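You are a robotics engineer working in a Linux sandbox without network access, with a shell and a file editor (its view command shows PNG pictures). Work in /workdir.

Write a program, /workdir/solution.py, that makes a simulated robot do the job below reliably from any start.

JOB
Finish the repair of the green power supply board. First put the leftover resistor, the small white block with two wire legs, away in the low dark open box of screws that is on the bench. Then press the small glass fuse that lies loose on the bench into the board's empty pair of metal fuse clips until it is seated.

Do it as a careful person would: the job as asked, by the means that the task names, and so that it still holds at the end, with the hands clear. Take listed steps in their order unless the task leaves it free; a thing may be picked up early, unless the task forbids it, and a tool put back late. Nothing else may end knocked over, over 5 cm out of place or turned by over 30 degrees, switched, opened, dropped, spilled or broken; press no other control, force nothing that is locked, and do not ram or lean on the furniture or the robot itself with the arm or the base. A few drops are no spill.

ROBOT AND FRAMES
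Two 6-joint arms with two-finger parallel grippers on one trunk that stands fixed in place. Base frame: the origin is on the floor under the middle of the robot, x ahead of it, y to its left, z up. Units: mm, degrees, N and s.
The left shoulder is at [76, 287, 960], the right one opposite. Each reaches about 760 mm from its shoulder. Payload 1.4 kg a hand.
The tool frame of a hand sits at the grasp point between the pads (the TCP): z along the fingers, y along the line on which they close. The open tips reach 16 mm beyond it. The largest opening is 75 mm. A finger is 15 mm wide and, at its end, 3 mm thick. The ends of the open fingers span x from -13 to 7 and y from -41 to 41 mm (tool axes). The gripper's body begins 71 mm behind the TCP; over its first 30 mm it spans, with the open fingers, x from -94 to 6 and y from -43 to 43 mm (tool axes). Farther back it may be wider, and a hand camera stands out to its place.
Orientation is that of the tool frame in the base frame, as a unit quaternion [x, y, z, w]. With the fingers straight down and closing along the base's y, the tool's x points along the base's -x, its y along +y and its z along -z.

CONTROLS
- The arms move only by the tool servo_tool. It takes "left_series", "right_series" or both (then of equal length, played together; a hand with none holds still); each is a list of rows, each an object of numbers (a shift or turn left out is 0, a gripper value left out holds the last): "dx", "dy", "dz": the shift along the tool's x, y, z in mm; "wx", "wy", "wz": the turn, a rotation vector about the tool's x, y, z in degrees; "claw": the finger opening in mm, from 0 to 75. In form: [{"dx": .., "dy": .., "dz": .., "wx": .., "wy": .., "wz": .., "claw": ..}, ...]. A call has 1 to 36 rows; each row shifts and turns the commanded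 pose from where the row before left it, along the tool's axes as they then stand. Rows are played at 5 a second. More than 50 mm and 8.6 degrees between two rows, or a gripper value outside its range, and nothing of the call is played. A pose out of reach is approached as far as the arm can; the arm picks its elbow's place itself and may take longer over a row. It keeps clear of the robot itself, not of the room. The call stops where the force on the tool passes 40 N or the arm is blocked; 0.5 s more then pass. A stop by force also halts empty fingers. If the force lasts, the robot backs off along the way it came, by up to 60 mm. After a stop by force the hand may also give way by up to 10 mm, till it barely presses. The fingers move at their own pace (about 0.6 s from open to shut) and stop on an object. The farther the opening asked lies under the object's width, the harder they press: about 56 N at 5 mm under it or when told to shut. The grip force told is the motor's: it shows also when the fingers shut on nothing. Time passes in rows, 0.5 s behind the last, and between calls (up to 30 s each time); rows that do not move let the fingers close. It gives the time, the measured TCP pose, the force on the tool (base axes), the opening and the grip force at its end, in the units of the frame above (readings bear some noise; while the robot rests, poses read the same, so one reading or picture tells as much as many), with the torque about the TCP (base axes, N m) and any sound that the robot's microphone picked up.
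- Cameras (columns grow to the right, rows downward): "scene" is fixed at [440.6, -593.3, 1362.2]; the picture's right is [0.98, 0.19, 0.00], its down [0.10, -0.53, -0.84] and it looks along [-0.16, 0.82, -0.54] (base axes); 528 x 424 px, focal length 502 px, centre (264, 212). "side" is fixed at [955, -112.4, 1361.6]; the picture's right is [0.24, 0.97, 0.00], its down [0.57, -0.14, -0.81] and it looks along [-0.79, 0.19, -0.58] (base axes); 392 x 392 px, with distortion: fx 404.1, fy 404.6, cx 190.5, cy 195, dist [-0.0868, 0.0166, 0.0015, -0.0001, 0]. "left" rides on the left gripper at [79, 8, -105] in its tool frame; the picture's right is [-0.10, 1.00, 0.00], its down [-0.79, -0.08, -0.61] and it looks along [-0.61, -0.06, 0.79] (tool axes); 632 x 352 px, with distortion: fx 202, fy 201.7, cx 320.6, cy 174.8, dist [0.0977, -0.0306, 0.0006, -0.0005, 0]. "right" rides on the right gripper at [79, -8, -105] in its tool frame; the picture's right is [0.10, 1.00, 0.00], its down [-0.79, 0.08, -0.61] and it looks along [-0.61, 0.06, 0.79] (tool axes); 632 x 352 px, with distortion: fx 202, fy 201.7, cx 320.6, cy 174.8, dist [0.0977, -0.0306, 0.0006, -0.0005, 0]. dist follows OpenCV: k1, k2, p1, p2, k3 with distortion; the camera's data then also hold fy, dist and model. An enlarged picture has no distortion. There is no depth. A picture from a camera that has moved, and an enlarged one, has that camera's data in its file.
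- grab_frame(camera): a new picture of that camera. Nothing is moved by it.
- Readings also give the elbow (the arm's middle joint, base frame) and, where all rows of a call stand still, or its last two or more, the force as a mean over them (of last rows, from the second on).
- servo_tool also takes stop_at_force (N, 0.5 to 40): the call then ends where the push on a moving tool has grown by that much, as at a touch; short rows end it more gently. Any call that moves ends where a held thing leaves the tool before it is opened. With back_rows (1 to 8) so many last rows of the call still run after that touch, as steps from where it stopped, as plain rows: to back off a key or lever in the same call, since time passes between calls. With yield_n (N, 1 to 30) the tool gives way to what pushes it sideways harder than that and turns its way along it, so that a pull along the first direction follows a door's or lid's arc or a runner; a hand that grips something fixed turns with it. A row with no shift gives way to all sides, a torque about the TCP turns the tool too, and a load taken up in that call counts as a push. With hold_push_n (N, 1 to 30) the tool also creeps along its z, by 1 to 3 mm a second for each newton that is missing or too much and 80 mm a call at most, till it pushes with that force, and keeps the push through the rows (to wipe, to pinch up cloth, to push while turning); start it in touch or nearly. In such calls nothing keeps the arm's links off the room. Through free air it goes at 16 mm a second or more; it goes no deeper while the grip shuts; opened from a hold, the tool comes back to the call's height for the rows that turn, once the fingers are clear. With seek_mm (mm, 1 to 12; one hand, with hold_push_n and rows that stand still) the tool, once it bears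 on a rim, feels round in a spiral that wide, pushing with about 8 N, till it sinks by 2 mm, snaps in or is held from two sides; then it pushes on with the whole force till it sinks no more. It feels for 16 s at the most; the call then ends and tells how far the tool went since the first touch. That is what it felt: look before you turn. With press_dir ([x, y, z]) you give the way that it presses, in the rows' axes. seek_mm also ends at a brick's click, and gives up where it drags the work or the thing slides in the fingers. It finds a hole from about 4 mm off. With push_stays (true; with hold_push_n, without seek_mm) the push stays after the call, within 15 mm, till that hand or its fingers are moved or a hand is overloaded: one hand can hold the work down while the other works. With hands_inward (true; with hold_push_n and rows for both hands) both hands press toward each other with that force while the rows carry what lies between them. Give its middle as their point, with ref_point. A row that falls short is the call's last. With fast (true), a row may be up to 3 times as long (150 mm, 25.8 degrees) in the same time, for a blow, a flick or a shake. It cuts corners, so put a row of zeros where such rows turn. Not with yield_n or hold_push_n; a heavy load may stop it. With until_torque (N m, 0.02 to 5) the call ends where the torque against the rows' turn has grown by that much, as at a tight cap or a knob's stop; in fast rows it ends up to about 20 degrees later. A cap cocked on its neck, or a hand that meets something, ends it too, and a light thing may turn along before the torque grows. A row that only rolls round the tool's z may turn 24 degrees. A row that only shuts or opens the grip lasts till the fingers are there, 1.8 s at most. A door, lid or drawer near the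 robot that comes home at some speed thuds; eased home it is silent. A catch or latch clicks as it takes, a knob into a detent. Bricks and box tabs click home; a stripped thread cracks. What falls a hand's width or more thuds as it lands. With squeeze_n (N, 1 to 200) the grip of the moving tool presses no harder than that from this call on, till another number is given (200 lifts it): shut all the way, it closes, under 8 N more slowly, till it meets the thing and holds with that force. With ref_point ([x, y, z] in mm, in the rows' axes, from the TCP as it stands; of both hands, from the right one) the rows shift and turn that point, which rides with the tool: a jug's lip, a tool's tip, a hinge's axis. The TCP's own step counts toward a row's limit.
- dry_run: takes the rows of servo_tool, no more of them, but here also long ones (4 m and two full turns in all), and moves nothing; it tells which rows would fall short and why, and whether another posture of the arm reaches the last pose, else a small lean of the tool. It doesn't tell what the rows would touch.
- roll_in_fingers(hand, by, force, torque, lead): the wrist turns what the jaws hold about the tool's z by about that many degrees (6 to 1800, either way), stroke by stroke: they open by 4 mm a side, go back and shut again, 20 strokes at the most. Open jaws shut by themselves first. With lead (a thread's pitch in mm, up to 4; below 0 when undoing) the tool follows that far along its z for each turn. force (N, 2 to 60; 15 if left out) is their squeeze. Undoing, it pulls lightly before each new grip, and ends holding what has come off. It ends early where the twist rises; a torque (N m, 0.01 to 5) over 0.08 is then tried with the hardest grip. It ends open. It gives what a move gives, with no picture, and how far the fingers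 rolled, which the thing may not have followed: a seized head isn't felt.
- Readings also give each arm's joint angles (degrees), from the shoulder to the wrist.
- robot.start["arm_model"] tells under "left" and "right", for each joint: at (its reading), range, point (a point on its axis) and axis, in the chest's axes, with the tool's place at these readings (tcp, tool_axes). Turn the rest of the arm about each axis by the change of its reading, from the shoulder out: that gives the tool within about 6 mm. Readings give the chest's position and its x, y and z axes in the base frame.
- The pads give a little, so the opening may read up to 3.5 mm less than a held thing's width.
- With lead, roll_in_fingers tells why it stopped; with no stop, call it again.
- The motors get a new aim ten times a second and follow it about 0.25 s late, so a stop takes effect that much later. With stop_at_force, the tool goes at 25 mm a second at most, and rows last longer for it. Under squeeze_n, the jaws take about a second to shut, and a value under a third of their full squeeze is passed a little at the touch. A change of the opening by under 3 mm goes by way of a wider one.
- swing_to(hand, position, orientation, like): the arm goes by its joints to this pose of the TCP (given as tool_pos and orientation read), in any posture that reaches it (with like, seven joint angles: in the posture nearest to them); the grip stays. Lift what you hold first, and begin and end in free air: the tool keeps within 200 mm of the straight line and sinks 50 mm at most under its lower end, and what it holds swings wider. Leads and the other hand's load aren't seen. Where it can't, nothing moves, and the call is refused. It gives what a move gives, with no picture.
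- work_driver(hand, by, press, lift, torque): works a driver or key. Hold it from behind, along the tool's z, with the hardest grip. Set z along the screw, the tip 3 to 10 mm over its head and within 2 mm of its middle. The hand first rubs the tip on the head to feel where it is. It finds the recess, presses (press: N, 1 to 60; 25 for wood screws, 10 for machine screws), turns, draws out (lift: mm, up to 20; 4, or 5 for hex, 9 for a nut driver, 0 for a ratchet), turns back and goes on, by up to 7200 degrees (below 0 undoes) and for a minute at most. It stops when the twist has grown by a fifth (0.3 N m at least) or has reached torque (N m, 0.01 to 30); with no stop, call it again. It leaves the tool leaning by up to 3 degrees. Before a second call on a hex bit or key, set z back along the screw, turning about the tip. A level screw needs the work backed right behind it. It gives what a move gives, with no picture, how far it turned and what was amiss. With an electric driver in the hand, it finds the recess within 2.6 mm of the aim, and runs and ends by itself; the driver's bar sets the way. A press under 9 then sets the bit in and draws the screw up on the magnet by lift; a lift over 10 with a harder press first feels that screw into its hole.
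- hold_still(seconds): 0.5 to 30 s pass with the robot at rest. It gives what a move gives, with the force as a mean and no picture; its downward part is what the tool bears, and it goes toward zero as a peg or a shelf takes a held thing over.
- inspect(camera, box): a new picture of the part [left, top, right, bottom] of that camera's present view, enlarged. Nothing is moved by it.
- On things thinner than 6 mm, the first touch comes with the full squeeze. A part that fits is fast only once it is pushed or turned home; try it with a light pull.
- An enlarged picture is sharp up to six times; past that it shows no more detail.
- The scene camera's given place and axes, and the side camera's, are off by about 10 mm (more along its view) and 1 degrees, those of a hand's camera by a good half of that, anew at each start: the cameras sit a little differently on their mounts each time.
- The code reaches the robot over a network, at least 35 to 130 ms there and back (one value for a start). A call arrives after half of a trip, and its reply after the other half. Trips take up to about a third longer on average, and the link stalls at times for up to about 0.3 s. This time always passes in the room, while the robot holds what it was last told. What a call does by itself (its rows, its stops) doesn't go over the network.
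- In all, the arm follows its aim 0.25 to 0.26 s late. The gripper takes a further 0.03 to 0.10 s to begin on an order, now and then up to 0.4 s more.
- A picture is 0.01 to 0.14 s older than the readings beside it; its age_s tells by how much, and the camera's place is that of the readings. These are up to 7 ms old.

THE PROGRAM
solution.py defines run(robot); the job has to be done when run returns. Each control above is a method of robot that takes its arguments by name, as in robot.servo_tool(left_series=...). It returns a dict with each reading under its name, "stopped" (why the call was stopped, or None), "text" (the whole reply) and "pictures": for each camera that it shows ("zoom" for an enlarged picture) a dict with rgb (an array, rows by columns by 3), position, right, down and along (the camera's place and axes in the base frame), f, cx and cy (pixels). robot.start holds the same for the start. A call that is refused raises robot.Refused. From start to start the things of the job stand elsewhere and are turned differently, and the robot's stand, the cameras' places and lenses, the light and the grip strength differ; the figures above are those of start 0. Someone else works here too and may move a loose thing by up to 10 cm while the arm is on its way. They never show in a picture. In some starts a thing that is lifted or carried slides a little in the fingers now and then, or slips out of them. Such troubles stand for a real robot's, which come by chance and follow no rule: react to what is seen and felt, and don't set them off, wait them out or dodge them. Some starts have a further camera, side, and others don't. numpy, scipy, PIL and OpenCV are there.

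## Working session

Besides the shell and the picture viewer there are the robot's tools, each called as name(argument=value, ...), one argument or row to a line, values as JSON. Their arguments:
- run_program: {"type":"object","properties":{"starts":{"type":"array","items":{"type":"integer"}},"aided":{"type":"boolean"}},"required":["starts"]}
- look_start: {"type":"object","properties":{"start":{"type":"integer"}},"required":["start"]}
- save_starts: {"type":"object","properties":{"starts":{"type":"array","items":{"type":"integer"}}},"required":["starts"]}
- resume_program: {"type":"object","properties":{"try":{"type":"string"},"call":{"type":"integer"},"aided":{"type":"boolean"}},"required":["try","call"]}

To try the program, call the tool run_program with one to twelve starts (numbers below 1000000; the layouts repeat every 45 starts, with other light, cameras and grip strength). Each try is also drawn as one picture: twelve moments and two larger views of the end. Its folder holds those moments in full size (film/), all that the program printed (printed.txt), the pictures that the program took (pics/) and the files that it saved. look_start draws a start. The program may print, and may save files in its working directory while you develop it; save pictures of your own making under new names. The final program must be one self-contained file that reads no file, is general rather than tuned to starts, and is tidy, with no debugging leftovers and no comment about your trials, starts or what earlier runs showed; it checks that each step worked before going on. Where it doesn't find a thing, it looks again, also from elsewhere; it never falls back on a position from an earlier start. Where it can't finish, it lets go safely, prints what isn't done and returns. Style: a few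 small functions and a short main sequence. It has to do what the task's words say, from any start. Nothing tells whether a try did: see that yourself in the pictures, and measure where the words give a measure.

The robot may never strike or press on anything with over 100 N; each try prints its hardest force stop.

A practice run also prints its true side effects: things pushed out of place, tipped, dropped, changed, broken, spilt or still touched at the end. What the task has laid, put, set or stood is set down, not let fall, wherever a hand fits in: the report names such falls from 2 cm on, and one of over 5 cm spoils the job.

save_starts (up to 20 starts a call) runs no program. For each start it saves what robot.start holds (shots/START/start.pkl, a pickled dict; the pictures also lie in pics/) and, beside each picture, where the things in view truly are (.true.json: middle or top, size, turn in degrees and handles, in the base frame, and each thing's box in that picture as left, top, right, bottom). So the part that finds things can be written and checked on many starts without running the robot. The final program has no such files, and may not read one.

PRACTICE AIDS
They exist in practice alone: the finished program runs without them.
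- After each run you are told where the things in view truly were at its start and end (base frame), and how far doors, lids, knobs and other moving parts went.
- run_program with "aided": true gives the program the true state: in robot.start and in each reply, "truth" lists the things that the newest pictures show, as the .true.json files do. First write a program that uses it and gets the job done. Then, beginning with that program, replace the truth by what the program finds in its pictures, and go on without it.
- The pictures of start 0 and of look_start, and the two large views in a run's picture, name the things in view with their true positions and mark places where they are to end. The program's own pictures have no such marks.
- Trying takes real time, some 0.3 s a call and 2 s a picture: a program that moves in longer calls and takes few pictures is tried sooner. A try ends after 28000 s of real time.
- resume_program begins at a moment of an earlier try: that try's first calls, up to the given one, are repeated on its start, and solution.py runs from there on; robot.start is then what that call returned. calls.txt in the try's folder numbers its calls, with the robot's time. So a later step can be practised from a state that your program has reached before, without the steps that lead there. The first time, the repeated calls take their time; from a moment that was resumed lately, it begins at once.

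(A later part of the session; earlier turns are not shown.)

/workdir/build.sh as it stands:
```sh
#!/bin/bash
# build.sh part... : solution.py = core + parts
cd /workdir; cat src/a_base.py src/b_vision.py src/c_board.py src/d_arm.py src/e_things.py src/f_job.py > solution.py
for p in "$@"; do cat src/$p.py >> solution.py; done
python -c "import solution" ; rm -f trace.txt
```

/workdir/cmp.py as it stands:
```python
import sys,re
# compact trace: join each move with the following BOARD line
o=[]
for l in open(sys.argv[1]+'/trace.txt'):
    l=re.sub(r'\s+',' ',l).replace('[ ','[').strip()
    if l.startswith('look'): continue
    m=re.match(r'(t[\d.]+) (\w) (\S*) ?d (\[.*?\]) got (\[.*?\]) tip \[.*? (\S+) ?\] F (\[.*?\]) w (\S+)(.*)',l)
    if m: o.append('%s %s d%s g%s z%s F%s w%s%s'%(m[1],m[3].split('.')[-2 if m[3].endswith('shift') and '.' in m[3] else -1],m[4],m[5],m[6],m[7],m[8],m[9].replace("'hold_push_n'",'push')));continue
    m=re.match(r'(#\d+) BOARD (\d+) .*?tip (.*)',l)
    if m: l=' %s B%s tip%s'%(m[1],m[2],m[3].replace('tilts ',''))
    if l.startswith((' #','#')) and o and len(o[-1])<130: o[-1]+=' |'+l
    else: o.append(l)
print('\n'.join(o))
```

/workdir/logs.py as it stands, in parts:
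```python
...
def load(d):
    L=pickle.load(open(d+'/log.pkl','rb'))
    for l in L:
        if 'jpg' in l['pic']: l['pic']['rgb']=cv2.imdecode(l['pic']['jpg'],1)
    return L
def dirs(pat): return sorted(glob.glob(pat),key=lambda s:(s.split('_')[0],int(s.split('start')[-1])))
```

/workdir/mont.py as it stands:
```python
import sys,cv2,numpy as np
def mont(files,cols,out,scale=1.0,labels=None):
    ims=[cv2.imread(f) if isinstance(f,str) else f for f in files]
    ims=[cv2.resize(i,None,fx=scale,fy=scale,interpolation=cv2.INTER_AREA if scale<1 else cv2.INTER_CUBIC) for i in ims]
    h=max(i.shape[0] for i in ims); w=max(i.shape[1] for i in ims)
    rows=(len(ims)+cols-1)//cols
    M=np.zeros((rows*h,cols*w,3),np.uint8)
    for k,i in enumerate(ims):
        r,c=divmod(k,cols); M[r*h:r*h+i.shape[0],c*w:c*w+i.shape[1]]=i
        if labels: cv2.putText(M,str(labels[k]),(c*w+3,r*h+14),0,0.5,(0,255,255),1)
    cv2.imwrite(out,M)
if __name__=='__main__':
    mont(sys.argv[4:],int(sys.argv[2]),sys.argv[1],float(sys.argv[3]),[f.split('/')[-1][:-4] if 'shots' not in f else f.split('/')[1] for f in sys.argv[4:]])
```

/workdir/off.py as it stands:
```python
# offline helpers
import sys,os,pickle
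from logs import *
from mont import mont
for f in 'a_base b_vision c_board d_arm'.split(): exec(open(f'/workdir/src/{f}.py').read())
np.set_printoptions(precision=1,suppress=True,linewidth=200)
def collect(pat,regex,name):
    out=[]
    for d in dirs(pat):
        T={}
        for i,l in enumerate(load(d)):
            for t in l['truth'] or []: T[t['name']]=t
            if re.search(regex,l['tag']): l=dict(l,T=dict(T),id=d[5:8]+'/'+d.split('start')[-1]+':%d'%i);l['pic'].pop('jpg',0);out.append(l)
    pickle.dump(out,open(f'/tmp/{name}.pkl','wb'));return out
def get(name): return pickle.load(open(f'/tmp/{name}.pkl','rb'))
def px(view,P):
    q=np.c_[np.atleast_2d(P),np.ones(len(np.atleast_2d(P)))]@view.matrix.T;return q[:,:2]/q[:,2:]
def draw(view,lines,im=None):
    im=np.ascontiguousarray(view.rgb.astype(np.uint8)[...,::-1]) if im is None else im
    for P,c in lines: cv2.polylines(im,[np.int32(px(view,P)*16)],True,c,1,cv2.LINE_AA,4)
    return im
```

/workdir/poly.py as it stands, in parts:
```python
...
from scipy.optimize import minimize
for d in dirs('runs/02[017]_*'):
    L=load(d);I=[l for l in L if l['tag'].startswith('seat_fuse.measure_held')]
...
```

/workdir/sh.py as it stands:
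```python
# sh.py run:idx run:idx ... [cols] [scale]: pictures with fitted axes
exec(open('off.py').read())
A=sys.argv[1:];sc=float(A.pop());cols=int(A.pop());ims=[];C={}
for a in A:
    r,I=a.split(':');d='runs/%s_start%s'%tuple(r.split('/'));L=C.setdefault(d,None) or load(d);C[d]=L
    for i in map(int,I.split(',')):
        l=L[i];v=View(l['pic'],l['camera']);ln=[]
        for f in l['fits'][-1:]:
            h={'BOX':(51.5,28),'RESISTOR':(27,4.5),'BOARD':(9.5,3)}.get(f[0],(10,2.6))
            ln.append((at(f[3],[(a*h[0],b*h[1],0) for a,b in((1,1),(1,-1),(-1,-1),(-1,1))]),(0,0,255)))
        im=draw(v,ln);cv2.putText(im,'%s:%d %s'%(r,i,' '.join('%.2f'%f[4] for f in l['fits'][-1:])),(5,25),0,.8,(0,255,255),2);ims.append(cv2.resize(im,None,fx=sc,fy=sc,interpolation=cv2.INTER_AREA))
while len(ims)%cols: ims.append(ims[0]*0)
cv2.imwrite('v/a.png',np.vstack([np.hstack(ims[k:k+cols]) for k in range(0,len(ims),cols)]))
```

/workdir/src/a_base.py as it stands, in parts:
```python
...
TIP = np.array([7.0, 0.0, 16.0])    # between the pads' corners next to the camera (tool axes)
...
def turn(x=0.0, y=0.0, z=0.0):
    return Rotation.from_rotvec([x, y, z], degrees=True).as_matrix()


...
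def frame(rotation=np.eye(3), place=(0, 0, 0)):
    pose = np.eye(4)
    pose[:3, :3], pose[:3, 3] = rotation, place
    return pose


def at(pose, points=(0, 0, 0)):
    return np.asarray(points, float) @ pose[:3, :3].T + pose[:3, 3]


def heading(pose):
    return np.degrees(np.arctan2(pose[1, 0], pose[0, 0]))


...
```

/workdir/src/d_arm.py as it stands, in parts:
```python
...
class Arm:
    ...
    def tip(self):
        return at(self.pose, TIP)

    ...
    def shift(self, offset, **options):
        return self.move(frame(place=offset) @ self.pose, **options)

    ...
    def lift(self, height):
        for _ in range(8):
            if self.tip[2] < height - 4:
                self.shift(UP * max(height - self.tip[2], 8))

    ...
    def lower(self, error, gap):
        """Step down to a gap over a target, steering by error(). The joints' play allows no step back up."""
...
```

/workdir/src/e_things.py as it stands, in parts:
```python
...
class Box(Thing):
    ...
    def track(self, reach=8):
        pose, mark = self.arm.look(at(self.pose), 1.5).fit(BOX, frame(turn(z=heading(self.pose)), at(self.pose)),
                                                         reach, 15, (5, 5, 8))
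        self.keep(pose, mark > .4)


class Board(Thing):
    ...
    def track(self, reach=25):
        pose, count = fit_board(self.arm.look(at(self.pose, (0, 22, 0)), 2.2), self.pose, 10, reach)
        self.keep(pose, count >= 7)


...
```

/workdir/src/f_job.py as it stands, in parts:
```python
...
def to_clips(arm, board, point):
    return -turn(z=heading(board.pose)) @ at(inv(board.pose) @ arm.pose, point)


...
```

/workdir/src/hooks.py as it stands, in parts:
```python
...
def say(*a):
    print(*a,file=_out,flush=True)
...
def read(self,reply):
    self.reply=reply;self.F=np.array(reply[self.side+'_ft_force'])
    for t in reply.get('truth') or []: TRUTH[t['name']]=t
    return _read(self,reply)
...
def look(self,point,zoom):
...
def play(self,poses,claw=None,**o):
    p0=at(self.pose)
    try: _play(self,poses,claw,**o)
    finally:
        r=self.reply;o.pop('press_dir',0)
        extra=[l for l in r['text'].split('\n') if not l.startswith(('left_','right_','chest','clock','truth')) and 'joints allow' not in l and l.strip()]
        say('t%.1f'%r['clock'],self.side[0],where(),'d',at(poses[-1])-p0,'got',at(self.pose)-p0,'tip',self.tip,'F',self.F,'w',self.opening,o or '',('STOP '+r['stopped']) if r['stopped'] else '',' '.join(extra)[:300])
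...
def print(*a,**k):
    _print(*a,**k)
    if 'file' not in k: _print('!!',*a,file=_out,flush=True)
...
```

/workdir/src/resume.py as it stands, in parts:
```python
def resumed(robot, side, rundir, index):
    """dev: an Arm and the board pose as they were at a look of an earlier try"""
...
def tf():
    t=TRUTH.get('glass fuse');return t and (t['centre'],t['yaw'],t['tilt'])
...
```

```bash
cd /workdir; cat src/x6.py src/x5.py; for s in 7 34 11; do echo == $s; python cmp.py runs/027_start$s | grep -n -B3 -A3 "press d" | tail -14 | cut -c1-190; done; tail -3 runs/027_start7/calls.txt | cut -c1-200
```

```text
def _run(robot):
    A,B=resumed(robot,'right','027_start10',78)
    def error():
        B.track();return to_clips(A,B,TIP-(2.8,0,0))
    for lean in (22,27,32,37):
        A.lift(B.pose[2,3]+30);B.track()
        yaw=nearest(heading(B.pose),heading(A.pose@frame(DOWN)))
        r,p,t=tilts(inv(B.pose)@A.pose,nearest(0,yaw-heading(B.pose)))
        R=turn(z=yaw);D=R@turn(-r,-lean-p,0)@R.T
        A.move(frame(D,A.tip-D@A.tip)@A.pose)
        A.lower(error,12);A.snapped=False
        for k in range(6):
            e=error();A.shift(np.r_[.6*e[:2],-3])
            if A.snapped: break
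        B.track();say('LEAN',lean,A.snapped,tf())
    A.lift(B.pose[2,3]+30)

def _run(robot):
    A,B=resumed(robot,'right','021_start2',132)
    def error():
        B.track();return to_clips(A,B,TIP)
    A.lower(error,9)
    R=turn(z=heading(B.pose))
    for dy in [0]+[1.5]*4+[-1.5]*9+[1.5]*5:
        e=error()@R
        A.shift(R@(.6*e[0],dy,-2 if A.F[2]<3.2 or -e[2]>7.4 else 0));e=error()@R;say('AT',dy,-e,tf(),A.F,A.snapped)
        if A.snapped: break
    A.lift(A.tip[2]+35);where_fuse(A,B)
== 7
88-t86.2 lower d[0. 0.1 -3. ] g[0.2 -0.4 -2.7] z787.5 F[-3.3 0. 2. ] w17.0 |#60 BARE_FUSE 0.47 [391. -174.8 778.7] yaw -83.5 moved [-0.7 5.2 -3.9] tool [2.3 -0.3 26.8]
89:t88.9 press d[0. 0. 0.] g[1.1 0. -6.4] z780.9 F[1.4 0.6 6.1] w16.8 {push: 3} |#61 BARE_FUSE 0.40 [390.4 -172.6 776.6] yaw -83.7 moved [-1.7 6.9 -6. ] tool [-1. 2.1 23.4]
90-t91.0 grip d[0. 0. 0.] g[2.8 0. -0.5] z780.1 F[1.4 0.4 5.3] w4.6 {'squeeze_n': 4}
91-t92.4 grip d[0. 0. 0.] g[-0.2 -0.2 -0.1] z780. F[-3.1 0. 4.9] w4.2 {'squeeze_n': 20}
92-t93.3 lift d[0. 0. 25.9] g[-10.3 -2.9 9.4] z789.5 F[2.7 0.9 -2. ] w4.2
--
115-t117.8 lower d[0.7 0.8 -3. ] g[0.4 0.3 -0.3] z833.2 F[-0.1 0.6 -0.2] w0.0 | #82 B21 tip[-0.7 0.6 14.9] [-6.1 -25.9 0.8]
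116-t118.7 lower d[0.2 0.5 -3. ] g[1.9 -0.3 0.2] z833.2 F[4.3 2.8 1.1] w0.0 | #83 B21 tip[-0.2 -1.5 15.1] [-6.6 -26. 0.8]
117-t119.6 lower d[-0.9 -0.2 -3. ] g[-2.6 -0.2 -6.4] z826.7 F[5.1 3.4 1.8] w0.0 | #84 B18 tip[-0.6 0.1 8.6] [-6.2 -25.9 0.8]
118:t122.3 press d[0. 0. 0.] g[0.3 -0.8 -1.8] z824.9 F[4. 2. 4.7] w0.0 {push: 3}
119:t124.8 press d[0. 0. 0.] g[-0.1 1.4 -1.7] z823.2 F[3.2 1.7 5.7] w0.0 {push: 8}
120-t125.8 lift d[0. 0. 40.] g[1. -0.4 19.9] z843.1 F[2.5 0.4 0.3] w0.0
121-t126.6 lift d[0. 0. 20.1] g[-0.1 0.9 21.6] z864.7 F[-5.8 -3.5 -2. ] w0.0 | #85 B21 tip[1.2 -2.6 46.8] [-7.6 -26.5 0.5]
122-!! seat_fuse: the fuse did not snap in
== 34
100-t110.2 lower d[0.4 0.1 -3. ] g[0.4 -0.1 -4.2] z784.3 F[-2.2 -0.7 0.4] w17.1 |#72 BARE_FUSE 0.38 [492.2 -131.7 788.3] yaw -89.3 moved [0.6 -5.4 3.5] tool [8. -1. 11.4]
101:t112.9 press d[0. 0. 0.] g[1.3 0. -2.6] z781.8 F[0.2 -0.2 6.1] w16.8 {push: 3} |#73 BARE_FUSE 0.36 [492.1 -129.4 786.5] yaw -87.6 moved [0.5 -3.3 1.8] tool [6. -0.2 11.8]
102-t115.3 grip d[0. 0. 0.] g[4.6 0.7 -0.5] z781.8 F[-3. -0.3 4.3] w4.8 {'squeeze_n': 4}
103-t116.7 grip d[0. 0. 0.] g[0.3 0. 0. ] z781.8 F[-2.6 -1. 4. ] w4.2 {'squeeze_n': 20}
104-t117.5 lift d[0. 0. 25.] g[-6.9 -2.5 7.3] z789.1 F[-2.6 -1. -0.9] w4.2
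--
157-t182.1 lower d[-0.5 0.8 -4.6] g[0.3 -0.1 -11.1] z840. F[13.1 5.5 -0.4] w0.0 | #121 B16 tip[-1.1 -0.2 15.5] [-11.9 -34.5 0.5]
158-t183.1 lower d[-0.3 0.6 -3. ] g[0.3 0.2 -3.2] z836.3 F[8.4 4.2 -0.1] w0.0 | #122 B14 tip[-0.4 -0.7 13. ] [-12. -34.5 0.5]
159-t184.1 lower d[-0.5 0.1 -3. ] g[0.7 -0.1 -3.3] z833.3 F[12.9 5.9 -1.3] w0.0 | #123 B14 tip[0.3 -0.9 9.5] [-12. -34.6 0.6]
160:t186.9 press d[0. 0. 0.] g[2.3 1.5 -6.2] z827. F[5.1 1.6 4.4] w0.0 {push: 3}
161:t189.5 press d[0. 0. 0.] g[0.2 -0.2 -1.4] z825.7 F[2.9 0.1 6.1] w0.0 {push: 8}
162-t190.5 lift d[0. 0. 40.] g[0.4 -0.4 16.4] z842. F[-12.9 -6.6 -1.1] w0.0
163-t191.3 lift d[0. 0. 23.7] g[3.8 3.5 32.9] z875. F[-7.1 -4.4 -0.3] w0.0 | #124 B0 tip[3.8 -9.4 48.4] [-14.3 -35.3 0.3]
164-!! seat_fuse: the board is not where it was
== 11
65-t81.0 lower d[-0.6 0.2 -3. ] g[-0.1 0.2 -2.8] z787.4 F[-0.4 -0.4 1.2] w16.9 |#49 BARE_FUSE 0.43 [394.4 -179.8 785.5] yaw 97.4 moved [0.7 -2.6 2.9] tool [7.4 -0.5 17.5]
66:t83.7 press d[0. 0. 0.] g[1.2 0.3 -6.6] z780.5 F[-1.3 0. 4.9] w16.9 {push: 3} |#50 BARE_FUSE 0.43 [394.8 -181. 785.9] yaw 94.3 moved [1.2 -4.6 3.3] tool [6.7 0.5 10.4]
67-t86.1 grip d[0. 0. 0.] g[4.7 1.1 -0.3] z780.2 F[3.1 0.3 4.8] w4.4 {'squeeze_n': 4}
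68-t87.5 grip d[0. 0. 0.] g[0. 0.1 0. ] z780.2 F[0.3 0.2 5.8] w4.2 {'squeeze_n': 20}
69-t88.5 lift d[0. 0. 25.3] g[-11.1 -3.3 7.9] z788.1 F[3.8 1.7 -4.1] w4.2
--
135-t161.0 lower d[-0.3 -0.2 -3. ] g[-0.2 0. -2.5] z830.5 F[-3.6 -3.2 1.3] w0.0 | #109 B20 tip[-0. -0.2 13. ] [2.5 -21.5 -0.1]
136-t162.0 lower d[0.1 0. -3. ] g[1.1 0.7 -2.1] z827.9 F[0.7 -0.5 2. ] w0.0 | #110 B20 tip[-0.1 0.8 10.6] [2.4 -21.5 -0.1]
137-t163.1 lower d[-0.3 -0.3 -3. ] g[-0.1 -0.4 -2.5] z825. F[-0.3 -1.2 1.6] w0.0 | #111 B18 tip[0.2 -0.2 7.9] [2.6 -21.4 -0. ]
138:t165.9 press d[0. 0. 0.] g[1.1 0.9 -1.1] z823.7 F[2.5 1.2 5.9] w0.0 {push: 3}
139:t168.5 press d[0. 0. 0.] g[2.7 2.2 -2.5] z821.2 F[0.7 -0.7 8.8] w0.0 {push: 8}
140-t169.5 lift d[0. 0. 40.] g[-7.5 -6.9 11.5] z832.7 F[3.1 2. -2.7] w0.0
141-t170.5 lift d[0. 0. 28.5] g[0.5 -0.2 30.8] z863.5 F[-4.2 -2.9 -2.3] w0.0 | #112 B23 tip[0.5 -5.3 46.5] [4.3 -21.1 -0.1]
142-!! seat_fuse: the fuse did not snap in
387 212.3 s inspect
388 212.5 s inspect
389 212.6 s inspect
```

```bash
cd /workdir; grep -E " 126.6 s" runs/027_start7/calls.txt | head -2; grep -E " 170.5 s" runs/027_start11/calls.txt | head -2;  grep -E " 191.3 s" runs/027_start34/calls.txt | head -2
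cat > src/x7.py <<'E'

def _run(robot):
    c=robot.start['clock']
    run,idx=('027_start7',85) if c<150 else ('027_start11',112) if c<180 else ('027_start34',123)
    A,B=resumed(robot,'right',run,idx)
    def error():
        B.track();return to_clips(A,B,TIP-(2.8,0,0))
    for k,(way,push) in enumerate([(1,0),(1,0),(1,3),(1,3),(-1,0),(-1,0),(-1,3),(-1,3)]):
        A.lower(error,9)
        for n in range(6):
            e=error()
            if A.snapped or (n>1 and A.F[2]>3): break
            A.shift(np.r_[.6*e[:2],-3])
        say('CONTACT',tf(),A.snapped)
        if A.snapped: break
        R=turn(z=heading(B.pose));poses=[frame(place=R@(0,way*2*i,0))@A.pose for i in range(1,6)]
        if push: A.play(poses,hold_push_n=push,press_dir=(-A.pose[2,:3]).tolist())
        else: A.play(poses)
        B.track();say('RUBBED',way,push,tf(),A.snapped)
        A.lift(A.tip[2]+25);B.track();A.look(at(B.pose),6);say('LIFTED',tf(),A.snapped,at(B.pose))
        if A.snapped: break
E
./build.sh hooks resume x7
```

```text
175 126.6 s servo_tool
237 170.5 s servo_tool
255 191.3 s servo_tool
```

resume_program(
  try="027_start7",
  call=175,
  aided=true,
)

```text
start 7: the program ran to its end; ended at 230 s after 215 calls; force stops 0; side effects: none; picture: runs/030_start7/film.png
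truly, at the start (base frame, mm): power resistor middle [325.0, 159.0, 784.0], turned -170.0 degrees; box of wood screws middle [365.0, 267.0, 806.0], turned 169.0 degrees; power supply board middle [475.0, -9.0, 813.0], turned 112.0 degrees; fan rotor middle [469.0, -11.0, 797.0], turned to -0.0 degrees (shut 0.0, open 360.0); board wire middle [485.0, 97.0, 792.0]; board wire middle [494.0, 96.0, 792.0]; left bench drawer middle [481.0, 335.0, 666.0], slid to 0.0 (shut 0.0, open 300.0)
truly, at the end (base frame, mm): power resistor middle [366.0, 266.0, 787.0], turned 170.0 degrees; box of wood screws middle [365.0, 267.0, 806.0], turned 169.0 degrees; power supply board middle [475.0, -9.0, 813.0], turned 112.0 degrees; glass fuse middle [508.0, 24.0, 819.0], turned -74.0 degrees; fan rotor middle [469.0, -11.0, 797.0], turned to 0.0 degrees (shut 0.0, open 360.0); board wire middle [494.0, 96.0, 792.0]; board wire middle [485.0, 97.0, 792.0]; air gun hose middle [677.0, -106.0, 811.0]; air heat knob middle [766.0, 36.0, 848.0], turned to 0.0 degrees (shut 0.0, open 270.0); air flow knob middle [784.0, -11.0, 848.0], turned to 135.0 degrees (shut 0.0, open 270.0); iron cord middle [702.0, -211.0, 788.0]; test probe middle [841.0, 133.0, 787.0], turned 11.0 degrees; left bench drawer middle [481.0, 335.0, 666.0], slid to 0.0 (shut 0.0, open 300.0); red test lead middle [699.0, 344.0, 783.0]; rework station middle [909.0, 7.0, 859.0], turned -70.0 degrees; hot air gun middle [900.0, -87.0, 896.0], turned 21.0 degrees
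truly, parts that move: fan rotor turns from 0 (shut) to 360 (open) degrees: -0 at the start, -0 to -0 on the way, 0 at the end; left bench drawer slides from 0 (shut) to 300 (open) mm: 0 at the start, 0 to 0 on the way, 0 at the end; right bench drawer slides from 0 (shut) to 300 (open) mm: 0 at the start, 0 to 0 on the way, 0 at the end; range dial turns from 0 (shut) to 324 (open) degrees: 252 at the start, 252 to 252 on the way, 252 at the end; air heat knob turns from 0 (shut) to 270 (open) degrees: 0 at the start, 0 to 0 on the way, 0 at the end; air flow knob turns from 0 (shut) to 270 (open) degrees: 135 at the start, 135 to 135 on the way, 135 at the end; alcohol spray bottle trigger turns from 0 (shut) to 20 (open) degrees: -0 at the start, -0 to -0 on the way, -0 at the end
```

resume_program(
  try="027_start11",
  call=237,
  aided=true,
)

```text
start 11: the program ran to its end; ended at 298 s after 254 calls; force stops 0; side effects: none; picture: runs/031_start11/film.png
truly, at the start (base frame, mm): power resistor middle [373.0, 214.0, 784.0], turned -70.0 degrees; box of wood screws middle [443.0, 247.0, 806.0], turned -90.0 degrees; power supply board middle [371.0, 5.0, 813.0], turned -54.0 degrees; board wire middle [378.0, -102.0, 792.0]; board wire middle [387.0, -100.0, 792.0]; fan rotor middle [376.0, 9.0, 797.0], turned to -0.0 degrees (shut 0.0, open 360.0); glass fuse middle [390.0, -180.0, 783.0], turned -90.0 degrees; left bench drawer middle [481.0, 335.0, 666.0], slid to 0.0 (shut 0.0, open 300.0)
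truly, at the end (base frame, mm): power resistor middle [437.0, 243.0, 787.0], turned -89.0 degrees; box of wood screws middle [443.0, 247.0, 806.0], turned -90.0 degrees; power supply board middle [371.0, 5.0, 813.0], turned -54.0 degrees; glass fuse middle [342.0, -31.0, 819.0], turned -54.0 degrees; fan rotor middle [376.0, 8.0, 797.0], turned to 0.0 degrees (shut 0.0, open 360.0); board wire middle [377.0, -102.0, 792.0]; board wire middle [387.0, -101.0, 792.0]; air gun hose middle [677.0, -106.0, 811.0]; iron cord middle [702.0, -211.0, 788.0]; right bench drawer middle [481.0, -375.0, 666.0], slid to 0.0 (shut 0.0, open 300.0); left bench drawer middle [481.0, 335.0, 666.0], slid to 0.0 (shut 0.0, open 300.0)
truly, parts that move: fan rotor turns from 0 (shut) to 360 (open) degrees: -0 at the start, -0 to -0 on the way, 0 at the end; left bench drawer slides from 0 (shut) to 300 (open) mm: 0 at the start, 0 to 0 on the way, 0 at the end; right bench drawer slides from 0 (shut) to 300 (open) mm: 0 at the start, 0 to 0 on the way, 0 at the end; range dial turns from 0 (shut) to 324 (open) degrees: 252 at the start, 252 to 252 on the way, 252 at the end; air heat knob turns from 0 (shut) to 270 (open) degrees: 0 at the start, 0 to 0 on the way, 0 at the end; air flow knob turns from 0 (shut) to 270 (open) degrees: 135 at the start, 135 to 135 on the way, 135 at the end; alcohol spray bottle trigger turns from 0 (shut) to 20 (open) degrees: -0 at the start, -0 to -0 on the way, -0 at the end
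```

```bash
cd /workdir; for r in 030_start7 031_start11; do echo == $r; python cmp.py runs/$r | grep -A1 -B1 -E "CONTACT|RUBBED|LIFTED|!!" | grep -v '^--' | cut -c1-170; done
```

```text
== 030_start7
t136.7 shift d[-0.8 -0.3 -3. ] g[-0.5 -0. -0.4] z823.2 F[7.7 3.6 3.6] w0.0 | #11 B18 tip[-2.6 -1.8 5.4] [-7.2 -26.3 0.5]
CONTACT ([509.0, 25.0, 819.0], -65.0, 92) False
t138.4  d[-9.2 -3.8 0. ] g[-2.2 -1.2 0.3] z823.8 F[9.1 5.9 2.9] w0.0 | #12 B19 tip[-2.8 -0.5 5.6] [-8.9 -26.7 0.5]
RUBBED 1 0 ([508.0, 24.0, 819.0], -65.0, 100) False
t139.5 lift d[0. 0. 25.] g[-8.8 -5.8 15.5] z839.2 F[-7.9 -4. -3.3] w0.0
t140.3 lift d[0. 0. 9.7] g[-0.1 0.3 8.7] z848. F[-0.4 -0.7 -0.9] w0.0 | #13 B22 tip[-4.6 10. 29.9] [-6.5 -26.2 0.6]
LIFTED ([509.0, 24.0, 819.0], -68.0, 90) False [511. 26.4 818.5] | #15 B22 tip[-4.6 10. 29.9] [-6.5 -26.2 0.6]
t141.4 lower d[5.1 3.5 -5.5] g[7.3 4.2 5.5] z853.6 F[-5.1 -2.7 -0.3] w0.0 | #16 B20 tip[-3.1 1.1 35.8] [-7.7 -26.4 0.6]
t149.8 shift d[-0. 0.1 -3. ] g[0.2 -0.4 -0.4] z822.8 F[6.3 2.7 4.5] w0.0 | #26 B18 tip[-2.6 -0.5 5.3] [-7.6 -26.4 0.5]
CONTACT ([509.0, 25.0, 819.0], -67.0, 93) False
t151.5  d[-9.2 -3.9 0. ] g[-1.7 -0.5 0.1] z823.1 F[6.5 2.5 4.4] w0.0 | #27 B19 tip[-2.6 -0. 5.3] [-9.4 -26.8 0.5]
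RUBBED 1 0 ([508.0, 25.0, 819.0], -66.0, 98) False
t152.6 lift d[0. 0. 25.] g[-9.1 -5.4 13. ] z836. F[1.4 -1.2 -1.2] w0.0
t153.4 lift d[0. 0. 12.2] g[-0.4 -0.3 10.8] z846.8 F[-3.3 -2. -1.8] w0.0 | #28 B22 tip[-3.5 11.5 28.4] [-6.5 -26.3 0.7]
LIFTED ([508.0, 24.0, 819.0], -68.0, 112) False [510.6 27.4 818.3] | #30 B21 tip[-3.5 11.5 28.6] [-6.5 -26.2 0.7]
t154.5 lower d[6.2 3.3 -5.2] g[6.9 3.4 4.5] z850.9 F[-8.5 -5.4 -1.3] w0.0 | #31 B20 tip[-1.9 3. 33.1] [-7.5 -26.5 0.7]
t163.8 shift d[-1.8 -1.5 -3. ] g[-0.5 -0.9 -0.1] z821.9 F[6.3 3.6 3.9] w0.0 | #42 B20 tip[-1.4 -4. 3.9] [-8.8 -26.8 0.7]
CONTACT ([508.0, 24.0, 819.0], -76.0, 37) False
t165.4  d[-9.2 -3.8 0. ] g[-1.2 -0.8 -0.6] z821.2 F[5.7 3.6 3.7] w0.0 {push: 3} | #43 B19 tip[-1.8 -3.8 3.6] [-11. -27.2 0.7]
RUBBED 1 3 ([508.0, 24.0, 819.0], -76.0, 37) False
t166.6 lift d[0. 0. 25.] g[-14.2 -9.7 7. ] z828.2 F[-6.5 -3.8 -2. ] w0.0
t167.3 lift d[0. 0. 18.3] g[0.8 -1. 17.4] z845.6 F[-8.7 -4.8 -2.2] w0.0 | #44 B22 tip[-5.7 14.4 27.5] [-6.3 -26.2 0.9]
LIFTED ([508.0, 24.0, 819.0], -66.0, 46) False [511.9 25.4 818.3] | #46 B22 tip[-5.6 13.9 28.3] [-6.4 -26.2 0.9]
t168.5 lower d[7.1 5. -5.1] g[8.8 5.4 2.1] z848.3 F[-8.9 -4.7 -0.5] w0.0 | #47 B21 tip[-3.7 3. 30.8] [-7.5 -26.4 0.9]
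t177.3 shift d[-0.4 0.1 -3. ] g[-0.1 -0.3 -0.5] z822.7 F[1.8 1.4 5.1] w0.0 | #57 B18 tip[-2.8 -0.9 5.1] [-7.5 -26.4 0.6]
CONTACT ([509.0, 25.0, 819.0], -64.0, 50) False
t179.0  d[-9.2 -3.9 0. ] g[-1.1 -0.7 0. ] z823. F[5.4 2.2 4.9] w0.0 {push: 3} | #58 B18 tip[-2.5 -0.8 5.1] [-9.6 -26.9 0.6]
RUBBED 1 3 ([508.0, 25.0, 819.0], -63.0, 53) False
t180.1 lift d[0. 0. 25.] g[-9.3 -4.7 10. ] z833.1 F[-5. -3. -1.7] w0.0
t180.9 lift d[0. 0. 15.1] g[-1. -0.6 13.9] z847. F[-8.3 -5.4 -1.2] w0.0 | #59 B21 tip[-2.5 11.4 29.3] [-6.5 -26.3 0.8]
LIFTED ([508.0, 25.0, 819.0], -69.0, 64) False [510.6 27.2 818.3] | #61 B21 tip[-2.5 11.4 29.3] [-6.5 -26.3 0.8]
t182.1 lower d[6.4 2.7 -5.4] g[7.4 3.2 1.4] z848.8 F[-12.5 -6.9 -1. ] w0.0 | #62 B21 tip[-0.9 3. 31.1] [-7.3 -26.5 0.8]
t191.3 shift d[-0.3 -0.1 -3. ] g[0.5 -0.3 -0.5] z823.2 F[9.7 7.1 6.1] w0.0 | #72 B18 tip[-2.4 -1.4 5.3] [-7. -26.4 0.7]
CONTACT ([509.0, 25.0, 819.0], -66.0, 45) False
t193.0  d[9.2 3.8 0. ] g[3.2 0.3 -0. ] z823. F[-9.5 -6.1 0.4] w0.0 | #73 B18 tip[-2.7 -4.9 5.9] [-6. -26.3 0.6]
RUBBED -1 0 ([509.0, 25.0, 819.0], -55.0, 43) False
t194.1 lift d[0. 0. 25.] g[4.6 1.1 18.3] z841.6 F[-8.8 -5.4 -1.4] w0.0
t194.9 lift d[0. 0. 8.] g[0.5 0.3 9.2] z850.8 F[-8.1 -3.5 -0.9] w0.0 | #74 B21 tip[-2.6 -10.7 32.9] [-7.2 -26.5 0.6]
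LIFTED ([508.0, 24.0, 819.0], -67.0, 46) False [512.5 25.3 817.7] | #76 B20 tip[-2.5 -10.7 32.9] [-7.1 -26.5 0.6]
t196.1 lower d[-5.8 -2.4 -6.3] g[-9.1 -6. -23.5] z827.4 F[12. 7.1 0.8] w0.0 | #77 B19 tip[-4.5 0.2 8.5] [-4.9 -26.1 0.7]
t202.7 shift d[-1.6 0.1 -3. ] g[-0.4 -0.4 -0.3] z823.4 F[7.8 3.4 4. ] w0.0 | #85 B20 tip[-3.5 -2.6 5.3] [-7.5 -26.6 0.6]
CONTACT ([509.0, 25.0, 819.0], -66.0, 44) False
t204.5  d[9.2 3.9 0. ] g[6.5 2.9 -0.6] z822.8 F[-7.4 -5. -1.1] w0.0 | #86 B18 tip[-2.1 -10.1 4.9] [-7.3 -26.5 0.6]
RUBBED -1 0 ([509.0, 25.0, 819.0], -63.0, 47) False
t205.6 lift d[0. 0. 25.] g[0.7 -0.4 25.6] z848.4 F[-2.1 -0.7 -1.1] w0.0 | #87 B20 tip[-1.8 -11. 30.3] [-7.4 -26.5 0.6]
LIFTED ([509.0, 25.0, 819.0], -63.0, 47) False [510.7 27.2 817.8] | #89 B20 tip[-1.8 -11. 30.3] [-7.4 -26.5 0.6]
t206.8 lower d[-5.8 -2.9 -5.6] g[-9.3 -6.4 -23.1] z825.1 F[12.5 6.6 -0.2] w0.0 | #90 B17 tip[-3.9 0.7 5.9] [-5.1 -26.1 0.6] | #91 B17 tip[-3.9 0.7 6. ] [-5.1 -26.1 0.6]
t212.4 shift d[-0.7 -0.2 -3. ] g[-0.2 -0.5 -0.1] z823.4 F[7.7 3.2 3.8] w0.0
CONTACT ([509.0, 26.0, 819.0], -57.0, 52) False
t214.0  d[9.2 3.9 0. ] g[2.9 1.7 -1.2] z822.1 F[-8.4 -5.8 3.1] w0.0 {push: 3} | #97 B19 tip[-2. -3.9 5.3] [-5.9 -26.2 0.3]
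RUBBED -1 3 ([509.0, 26.0, 819.0], -47.0, 43) False
t215.2 lift d[0. 0. 25.] g[5.3 3.6 8.9] z831.2 F[-11.6 -8.4 -0.8] w0.0
t215.9 lift d[0. 0. 16.1] g[1.9 0.8 18.4] z849.6 F[-5.4 -3.3 -0.3] w0.0 | #98 B20 tip[-0. -12.3 31.6] [-7.3 -26.4 0.3]
LIFTED ([508.0, 24.0, 819.0], -73.0, 45) False [511.2 27.6 818.3] | #100 B20 tip[-0.1 -11.6 31.5] [-7.2 -26.4 0.3]
t217.1 lower d[-5.8 -4. -5.9] g[-7.3 -4.8 -17.4] z832.6 F[11.4 7.1 1.1] w0.0 | #101 B20 tip[-1.3 -4. 14. ] [-6. -26.2 0.4]
t225.7 shift d[-1.7 -1.4 -3. ] g[-0.4 -0.7 0.2] z822.3 F[11.5 6. 3.1] w0.0 | #111 B20 tip[-1.4 -3.7 3.8] [-9.1 -26.9 0.6]
CONTACT ([508.0, 25.0, 819.0], -77.0, 14) False
t227.4  d[9.2 3.8 0. ] g[0.7 -1.1 -1.4] z820.5 F[-8.6 -3.6 4.1] w0.0 {push: 3} | #112 B19 tip[-1.8 -4. 3.8] [-7.9 -26.6 0.6]
RUBBED -1 3 ([508.0, 25.0, 819.0], -77.0, 14) False
t228.5 lift d[0. 0. 25.] g[-0.6 -2.3 8.5] z829.1 F[-12.3 -6.4 -1.3] w0.0
t229.3 lift d[0. 0. 16.5] g[1. 0.6 16.9] z846. F[-9.5 -4.2 -0.3] w0.0 | #113 B19 tip[-2.7 -3.9 28.6] [-7.3 -26.5 0.7]
LIFTED ([508.0, 24.0, 819.0], -74.0, 11) False [512.3 24.6 817.6]
== 031_start11
t183.1 shift d[0.1 0.3 -3. ] g[0.6 0.3 -0.1] z823.4 F[1.3 -0.3 6.4] w0.0 | #13 B19 tip[2.9 -0.4 6.8] [2.7 -21.3 0.1]
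CONTACT ([343.0, -31.0, 819.0], -54.0, 138) False
t184.9  d[7.8 6.3 0. ] g[1.3 0.7 -0.2] z822.9 F[-4.9 -3.8 5.7] w0.0 | #14 B19 tip[2.8 -0.1 6.7] [4.2 -21.3 0.1]
RUBBED 1 0 ([343.0, -31.0, 819.0], -54.0, 140) False
t186.1 lift d[0. 0. 25.] g[3.6 2.8 10.5] z833.1 F[-2. -1.4 0. ] w0.0
t187.8 lift d[0. 0. 8.] g[0.4 0. 7.7] z850.9 F[-2.1 -0.2 -2.9] w0.0 | #15 B21 tip[2.6 4.7 33.5] [4.4 -21.3 0.1]
LIFTED ([343.0, -31.0, 819.0], -54.0, 135) False [347.6 -21.1 816.8] | #17 B21 tip[2.6 4.7 33.5] [4.4 -21.3 0.1]
t189.0 lower d[-2.2 -1.8 -6.4] g[0.7 0.4 -1.8] z848.8 F[4.5 3.8 -0.1] w0.0 | #18 B21 tip[2.6 4.7 31.3] [4.1 -21.3 0.1]
t199.9 shift d[-0.5 -0.2 -3. ] g[0.5 0.5 -0.2] z823.7 F[2.6 2.5 4.9] w0.0 | #30 B19 tip[2.8 1. 6.7] [2.7 -21.4 0.1]
CONTACT ([343.0, -31.0, 819.0], -54.0, 139) False
t201.6  d[7.8 6.3 0. ] g[1.5 0.1 -0.3] z823.2 F[-3.8 -4. 1.9] w0.0 | #31 B19 tip[2.7 1.3 6.7] [4. -21.3 0.1]
RUBBED 1 0 ([343.0, -31.0, 819.0], -54.0, 140) False
t202.8 lift d[0. 0. 25.] g[2.2 1.6 10.6] z833.8 F[2.2 1.5 -2. ] w0.0
t203.6 lift d[0. 0. 14.4] g[0.4 0.3 12.3] z846.1 F[-0.9 -0.3 -3. ] w0.0 | #32 B21 tip[2.5 4.4 28.4] [4.3 -21.3 0. ]
LIFTED ([343.0, -31.0, 819.0], -54.0, 135) False [346.7 -20.5 817.2] | #34 B21 tip[2.5 4.3 29. ] [4.3 -21.3 0. ]
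t204.8 lower d[-2. -1.7 -5.3] g[1.2 0.5 -1.1] z845.2 F[7. 5.9 -0.7] w0.0 | #35 B20 tip[2.6 4.3 27.7] [4. -21.3 0.1]
t215.6 shift d[-0.5 -0.4 -3. ] g[0.2 0.5 0.3] z823.8 F[2.5 2. 6. ] w0.0 | #47 B19 tip[2.6 1.1 6.7] [2.5 -21.4 0.1]
CONTACT ([343.0, -31.0, 819.0], -54.0, 138) False
t217.3  d[7.8 6.3 0. ] g[1.2 0. -0.5] z822.8 F[-7.8 -5.5 4.7] w0.0 {push: 3} | #48 B19 tip[2.5 1.3 6.6] [3.6 -21.4 -0.1]
RUBBED 1 3 ([343.0, -30.0, 819.0], -54.0, 140) False
t218.5 lift d[0. 0. 25.] g[1.6 2. 10.2] z832.9 F[1.7 0.3 -1.3] w0.0
t220.1 lift d[0. 0. 8.] g[0.1 -0.2 8.5] z851.4 F[-0.1 0.3 -2.3] w0.0 | #49 B21 tip[2.4 3.6 34.1] [4.3 -21.3 -0.1]
LIFTED ([343.0, -31.0, 819.0], -54.0, 135) False [346.6 -20. 816.8] | #51 B21 tip[2.4 3.6 34. ] [4.2 -21.4 -0.1]
t221.3 lower d[-1.6 -1.5 -6.5] g[1.5 1.7 -2. ] z849.1 F[3.8 3. -0.7] w0.0 | #52 B21 tip[2.3 4.9 31.7] [3.8 -21.4 -0. ]
t232.0 shift d[-0.1 -0.2 -3. ] g[1.1 0. 0.1] z823.8 F[0.1 0.5 4.2] w0.0 | #64 B19 tip[2.5 0.3 6.9] [2.7 -21.5 -0. ]
CONTACT ([343.0, -30.0, 819.0], -54.0, 138) False
t233.8  d[7.8 6.3 0. ] g[1.3 0.4 -0.7] z822.8 F[-5.9 -3.5 4.4] w0.0 {push: 3} | #65 B19 tip[2.5 0.6 6.7] [4.1 -21.4 -0.1]
RUBBED 1 3 ([343.0, -30.0, 819.0], -54.0, 140) False
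t235.0 lift d[0. 0. 25.] g[2.9 1.9 9.8] z832.5 F[-2.6 -0.9 -1. ] w0.0
t236.6 lift d[0. 0. 8.] g[0.1 -0.1 7.3] z850.8 F[-0.9 1.4 -1.3] w0.0 | #66 B21 tip[2.4 4.2 33.4] [4.4 -21.3 -0. ]
LIFTED ([343.0, -31.0, 819.0], -54.0, 135) False [347.1 -20.5 816.8] | #68 B21 tip[2.4 4.2 33.4] [4.4 -21.3 0. ]
t237.8 lower d[-1.9 -1.7 -6.4] g[0.7 0.5 -1.5] z848.9 F[4.7 3. 1.5] w0.0 | #69 B21 tip[2.3 3.7 31. ] [4. -21.4 -0. ]
t248.7 shift d[-0.5 -0.5 -3. ] g[0.6 0.5 -0.2] z823.6 F[3.7 2.9 4.9] w0.0 | #81 B19 tip[2.6 1.2 6.7] [2.6 -21.5 0. ]
CONTACT ([343.0, -30.0, 819.0], -54.0, 139) False
t250.5  d[-7.8 -6.3 0. ] g[-1.2 -0.9 0.7] z824.2 F[3.9 4.3 3.4] w0.0 | #82 B17 tip[2.9 0.3 6.9] [0.7 -21.6 0.1]
RUBBED -1 0 ([342.0, -31.0, 819.0], -54.0, 133) False
t251.7 lift d[0. 0. 25.] g[-10.4 -10. 7.9] z831.7 F[1.9 1.7 -2.4] w0.0
t252.5 lift d[0. 0. 17.1] g[0.6 0.4 18.7] z850.4 F[-0.7 0.2 -2.1] w0.0 | #83 B19 tip[3.8 -14.7 32.8] [4.1 -21.4 0. ]
LIFTED ([342.0, -31.0, 819.0], -54.0, 135) False [346.9 -20. 817.9] | #85 B20 tip[3.9 -14.5 32.9] [4.2 -21.4 0.1]
t253.8 lower d[6.3 6. -6.2] g[7.8 7.7 3. ] z852.9 F[-3.7 -4. 0. ] w0.0 | #86 B20 tip[3. -3.8 36.1] [2.9 -21.5 0.1]
t264.0 shift d[-0.4 -0.4 -3. ] g[0.7 0.3 0.2] z823.8 F[3.2 2.3 6.3] w0.0 | #97 B19 tip[2.5 1.1 6.6] [2.2 -21.5 0.1]
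CONTACT ([343.0, -30.0, 819.0], -54.0, 139) False
t265.8  d[-7.8 -6.3 0. ] g[-1.2 -0.5 0.7] z824.1 F[4.4 3.1 5.8] w0.0 | #98 B18 tip[2.7 0.3 6.8] [0.5 -21.6 0.1]
RUBBED -1 0 ([342.0, -31.0, 819.0], -54.0, 134) False
t266.9 lift d[0. 0. 25.] g[-10.4 -10.7 5.9] z829.6 F[0.7 -0.8 -3.2] w0.0
t267.8 lift d[0. 0. 19.1] g[0.5 1.1 21.2] z850.8 F[-0.3 -1. -2.9] w0.0 | #99 B19 tip[3.6 -14.9 33.1] [4. -21.4 0. ]
LIFTED ([342.0, -31.0, 819.0], -54.0, 135) False [345.8 -19.1 818.2] | #101 B20 tip[3.7 -14.8 33.3] [4.1 -21.4 0.1]
t269.1 lower d[6.4 6.1 -6.3] g[8.6 7.6 2.5] z853. F[-5.6 -4.9 -0.3] w0.0 | #102 B20 tip[2.9 -3.8 36. ] [2.8 -21.5 0.1]
t279.1 shift d[0.1 -0.2 -3. ] g[0.8 0.2 -0.3] z823.3 F[0.5 0.8 6.1] w0.0 | #113 B19 tip[2.2 0.2 6.8] [2.5 -21.5 0.1]
CONTACT ([343.0, -30.0, 819.0], -54.0, 138) False
t280.9  d[-7.8 -6.3 0. ] g[-0.9 -0.2 0.5] z823.9 F[3.4 2.5 5.2] w0.0 {push: 3} | #114 B19 tip[2.2 -0.4 6.6] [0.7 -21.6 0. ]
RUBBED -1 3 ([343.0, -31.0, 819.0], -54.0, 134) False
t282.1 lift d[0. 0. 25.] g[-10.1 -9.6 5.3] z828.8 F[0.3 -0.4 -3. ] w0.0
t282.9 lift d[0. 0. 19.8] g[1. 0.4 21.8] z850.6 F[0.3 1.1 -1.9] w0.0 | #115 B19 tip[3.3 -14.7 33. ] [4. -21.4 0.1]
LIFTED ([342.0, -31.0, 819.0], -54.0, 135) False [346.4 -19.7 818.1] | #117 B19 tip[3.4 -14.7 33.1] [4. -21.4 0.1]
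t284.2 lower d[6.5 5.9 -6.3] g[8.1 7. 2.8] z853.1 F[-3.8 -3.2 -0.2] w0.0 | #118 B19 tip[2.6 -4.3 36. ] [2.8 -21.5 0.1]
t294.3 shift d[-0.3 -0.6 -3. ] g[0.8 -0. 0.1] z823.7 F[4.6 4.7 5.1] w0.0 | #129 B19 tip[2.3 1. 6.7] [2.4 -21.5 0.1]
CONTACT ([343.0, -30.0, 819.0], -54.0, 138) False
t296.1  d[-7.8 -6.3 0. ] g[-1.3 -0.5 0.6] z823.9 F[3.9 3.2 5. ] w0.0 {push: 3} | #130 B18 tip[2.2 0.3 6.6] [0.4 -21.7 0.1]
RUBBED -1 3 ([342.0, -31.0, 819.0], -54.0, 133) False
t297.2 lift d[0. 0. 25.] g[-11.5 -10.2 6. ] z829.6 F[0.2 -0.3 -3.3] w0.0
t298.0 lift d[0. 0. 19.1] g[1. 1. 19.5] z849.1 F[0.3 0.1 -2.7] w0.0 | #131 B20 tip[3.5 -15. 31.6] [4.2 -21.4 0.2]
LIFTED ([342.0, -31.0, 819.0], -54.0, 135) False [346.6 -20.1 818.1]
```

```bash
cd /workdir; python sh.py 027/7:77,86 030/7:14,45,99,114 3 0.7
```

```text
(no output)
```

View /workdir/v/a.png

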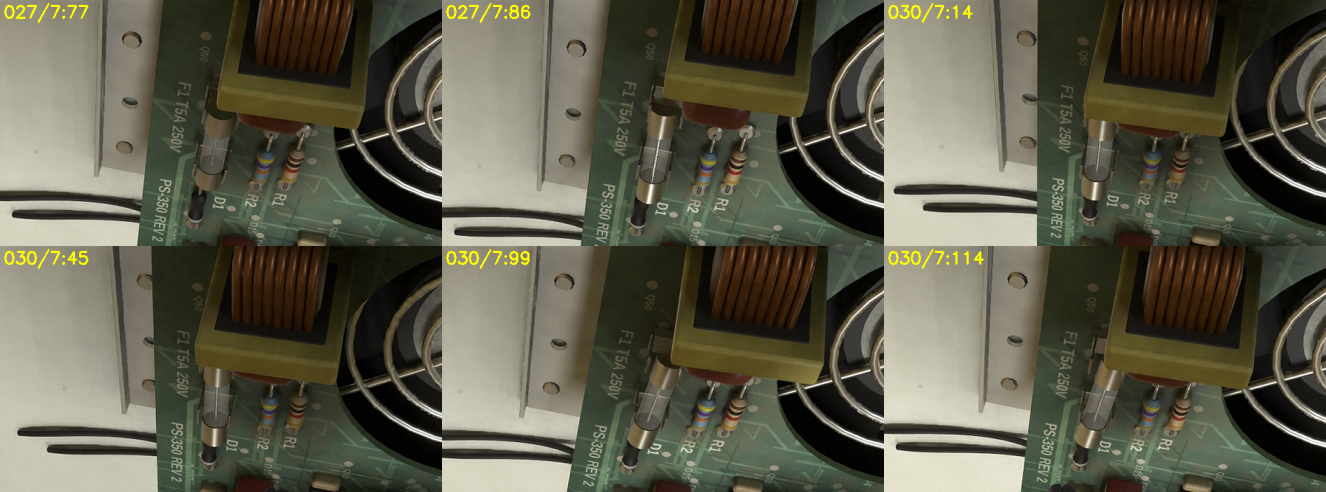

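```bash
cd /workdir; cat logs.py; python - <<'E'
exec(open('off.py').read())
for d in dirs('runs/02[017]_*'):
    try: L=pickle.load(open(d+'/log.pkl','rb'))
    except: continue
    o=[];last=None
    for i,l in enumerate(L):
        for f in l['fits']:
            if f[0]=='BOARD' and f[4]>=14 and l['cam']=='right':
                p=at(l['pose']);sw=np.degrees(np.arctan2(p[1]+300,p[0]-60));n=turn(z=-sw)@f[3][:3,2]
                k=re.sub(r'\.?(track|lower|_r|find)','',l['tag']) or 'lower'
                if k!=last: o.append('%s%s'%(k[:4],n[:2]*57.3));last=k
    print(d[5:],' '.join(o[:6]))
E
```

```text
import pickle,glob,cv2,re,numpy as np
def load(d):
    L=pickle.load(open(d+'/log.pkl','rb'))
    for l in L:
        if 'jpg' in l['pic']: l['pic']['rgb']=cv2.imdecode(l['pic']['jpg'],1)
    return L
def dirs(pat): return sorted(glob.glob(pat),key=lambda s:(s.split('_')[0],int(s.split('start')[-1])))
020_start0 seat[-2.8  0.7] seat[-3.   0.1] lay_[-3.1  0.1] pres[-3.1  0.2] seat[-3.2  0.1]
020_start3 seat[-0.1 -2.5] seat[-0.9 -2.7] lay_[-0.9 -2.7] pres[-0.9 -2.6] seat[-0.8 -2.6]
021_start1 seat[ 1.6 -0.9] seat[ 2.5 -2.4] lay_[ 2.5 -2.4] seat[ 1.2 -1.7] seat[ 2.6 -2.4] lay_[ 2.5 -2.4]
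021_start2 seat[1.4 0.5] seat[ 1.6 -0.3] lay_[ 1.6 -0.2] pres[ 1.6 -0.2] seat[ 1.6 -0.1] seat[0.8 0. ]
021_start4 seat[-2.1  1.7] seat[-3.   1.2] lay_[-3.   1.1] pres[-3.1  1.3] seat[-3.   1.3]
021_start5 seat[-2.7 -2. ] seat[-3.6 -2.4] lay_[-3.7 -2.3] pres[-3.7 -2.2] seat[-3.8 -2.2]
021_start6 
021_start7 
021_start8 seat[-4.2  0.1] seat[-6.9  0.8] lay_[-5.8  0.7] pres[-5.6  0.6] seat[-5.6  0.7]
021_start9 seat[ 1.7 -0.2] seat[ 0.8 -0.5] lay_[ 1.  -0.5] pres[ 1.  -0.6] seat[ 0.8 -0.6]
027_start1 seat[ 1.8 -0.9] seat[ 2.5 -2.5] lay_[ 2.5 -2.5] pres[ 2.4 -2.4] seat[ 2.4 -2.4] seat[ 1.3 -1.7]
027_start6 
027_start7 seat[-0.4  0.3] seat[-1.7  0.1] lay_[-1.8  0.1] pres[-1.8  0. ] seat[-1.8  0.1] seat[-0.5  0.4]
027_start10 seat[-3.4 -1.5] seat[-4.  -1.8] lay_[-4.  -1.8] pres[-4.  -1.8] seat[-3.9 -2. ]
027_start11 seat[-1.4  0.8] seat[-1.2 -0. ] lay_[-1.3 -0.1] seat[-1.7  1.2] seat[-3.5  1.3] lay_[-3.5  1.3]
027_start12 
027_start25 seat[-1.8 -3.2] seat[-0.  -2.8] lay_[ 0.9 -2.8] pres[ 0.8 -2.7] seat[ 1.  -2.7] seat[-1.2 -2.2]
027_start34 seat[-2.9  0.1] seat[-2.7 -0.3] lay_[-2.7 -0.2] seat[-3.5 -0. ] seat[-2.6 -0.4] lay_[-3.4 -0.2]
```

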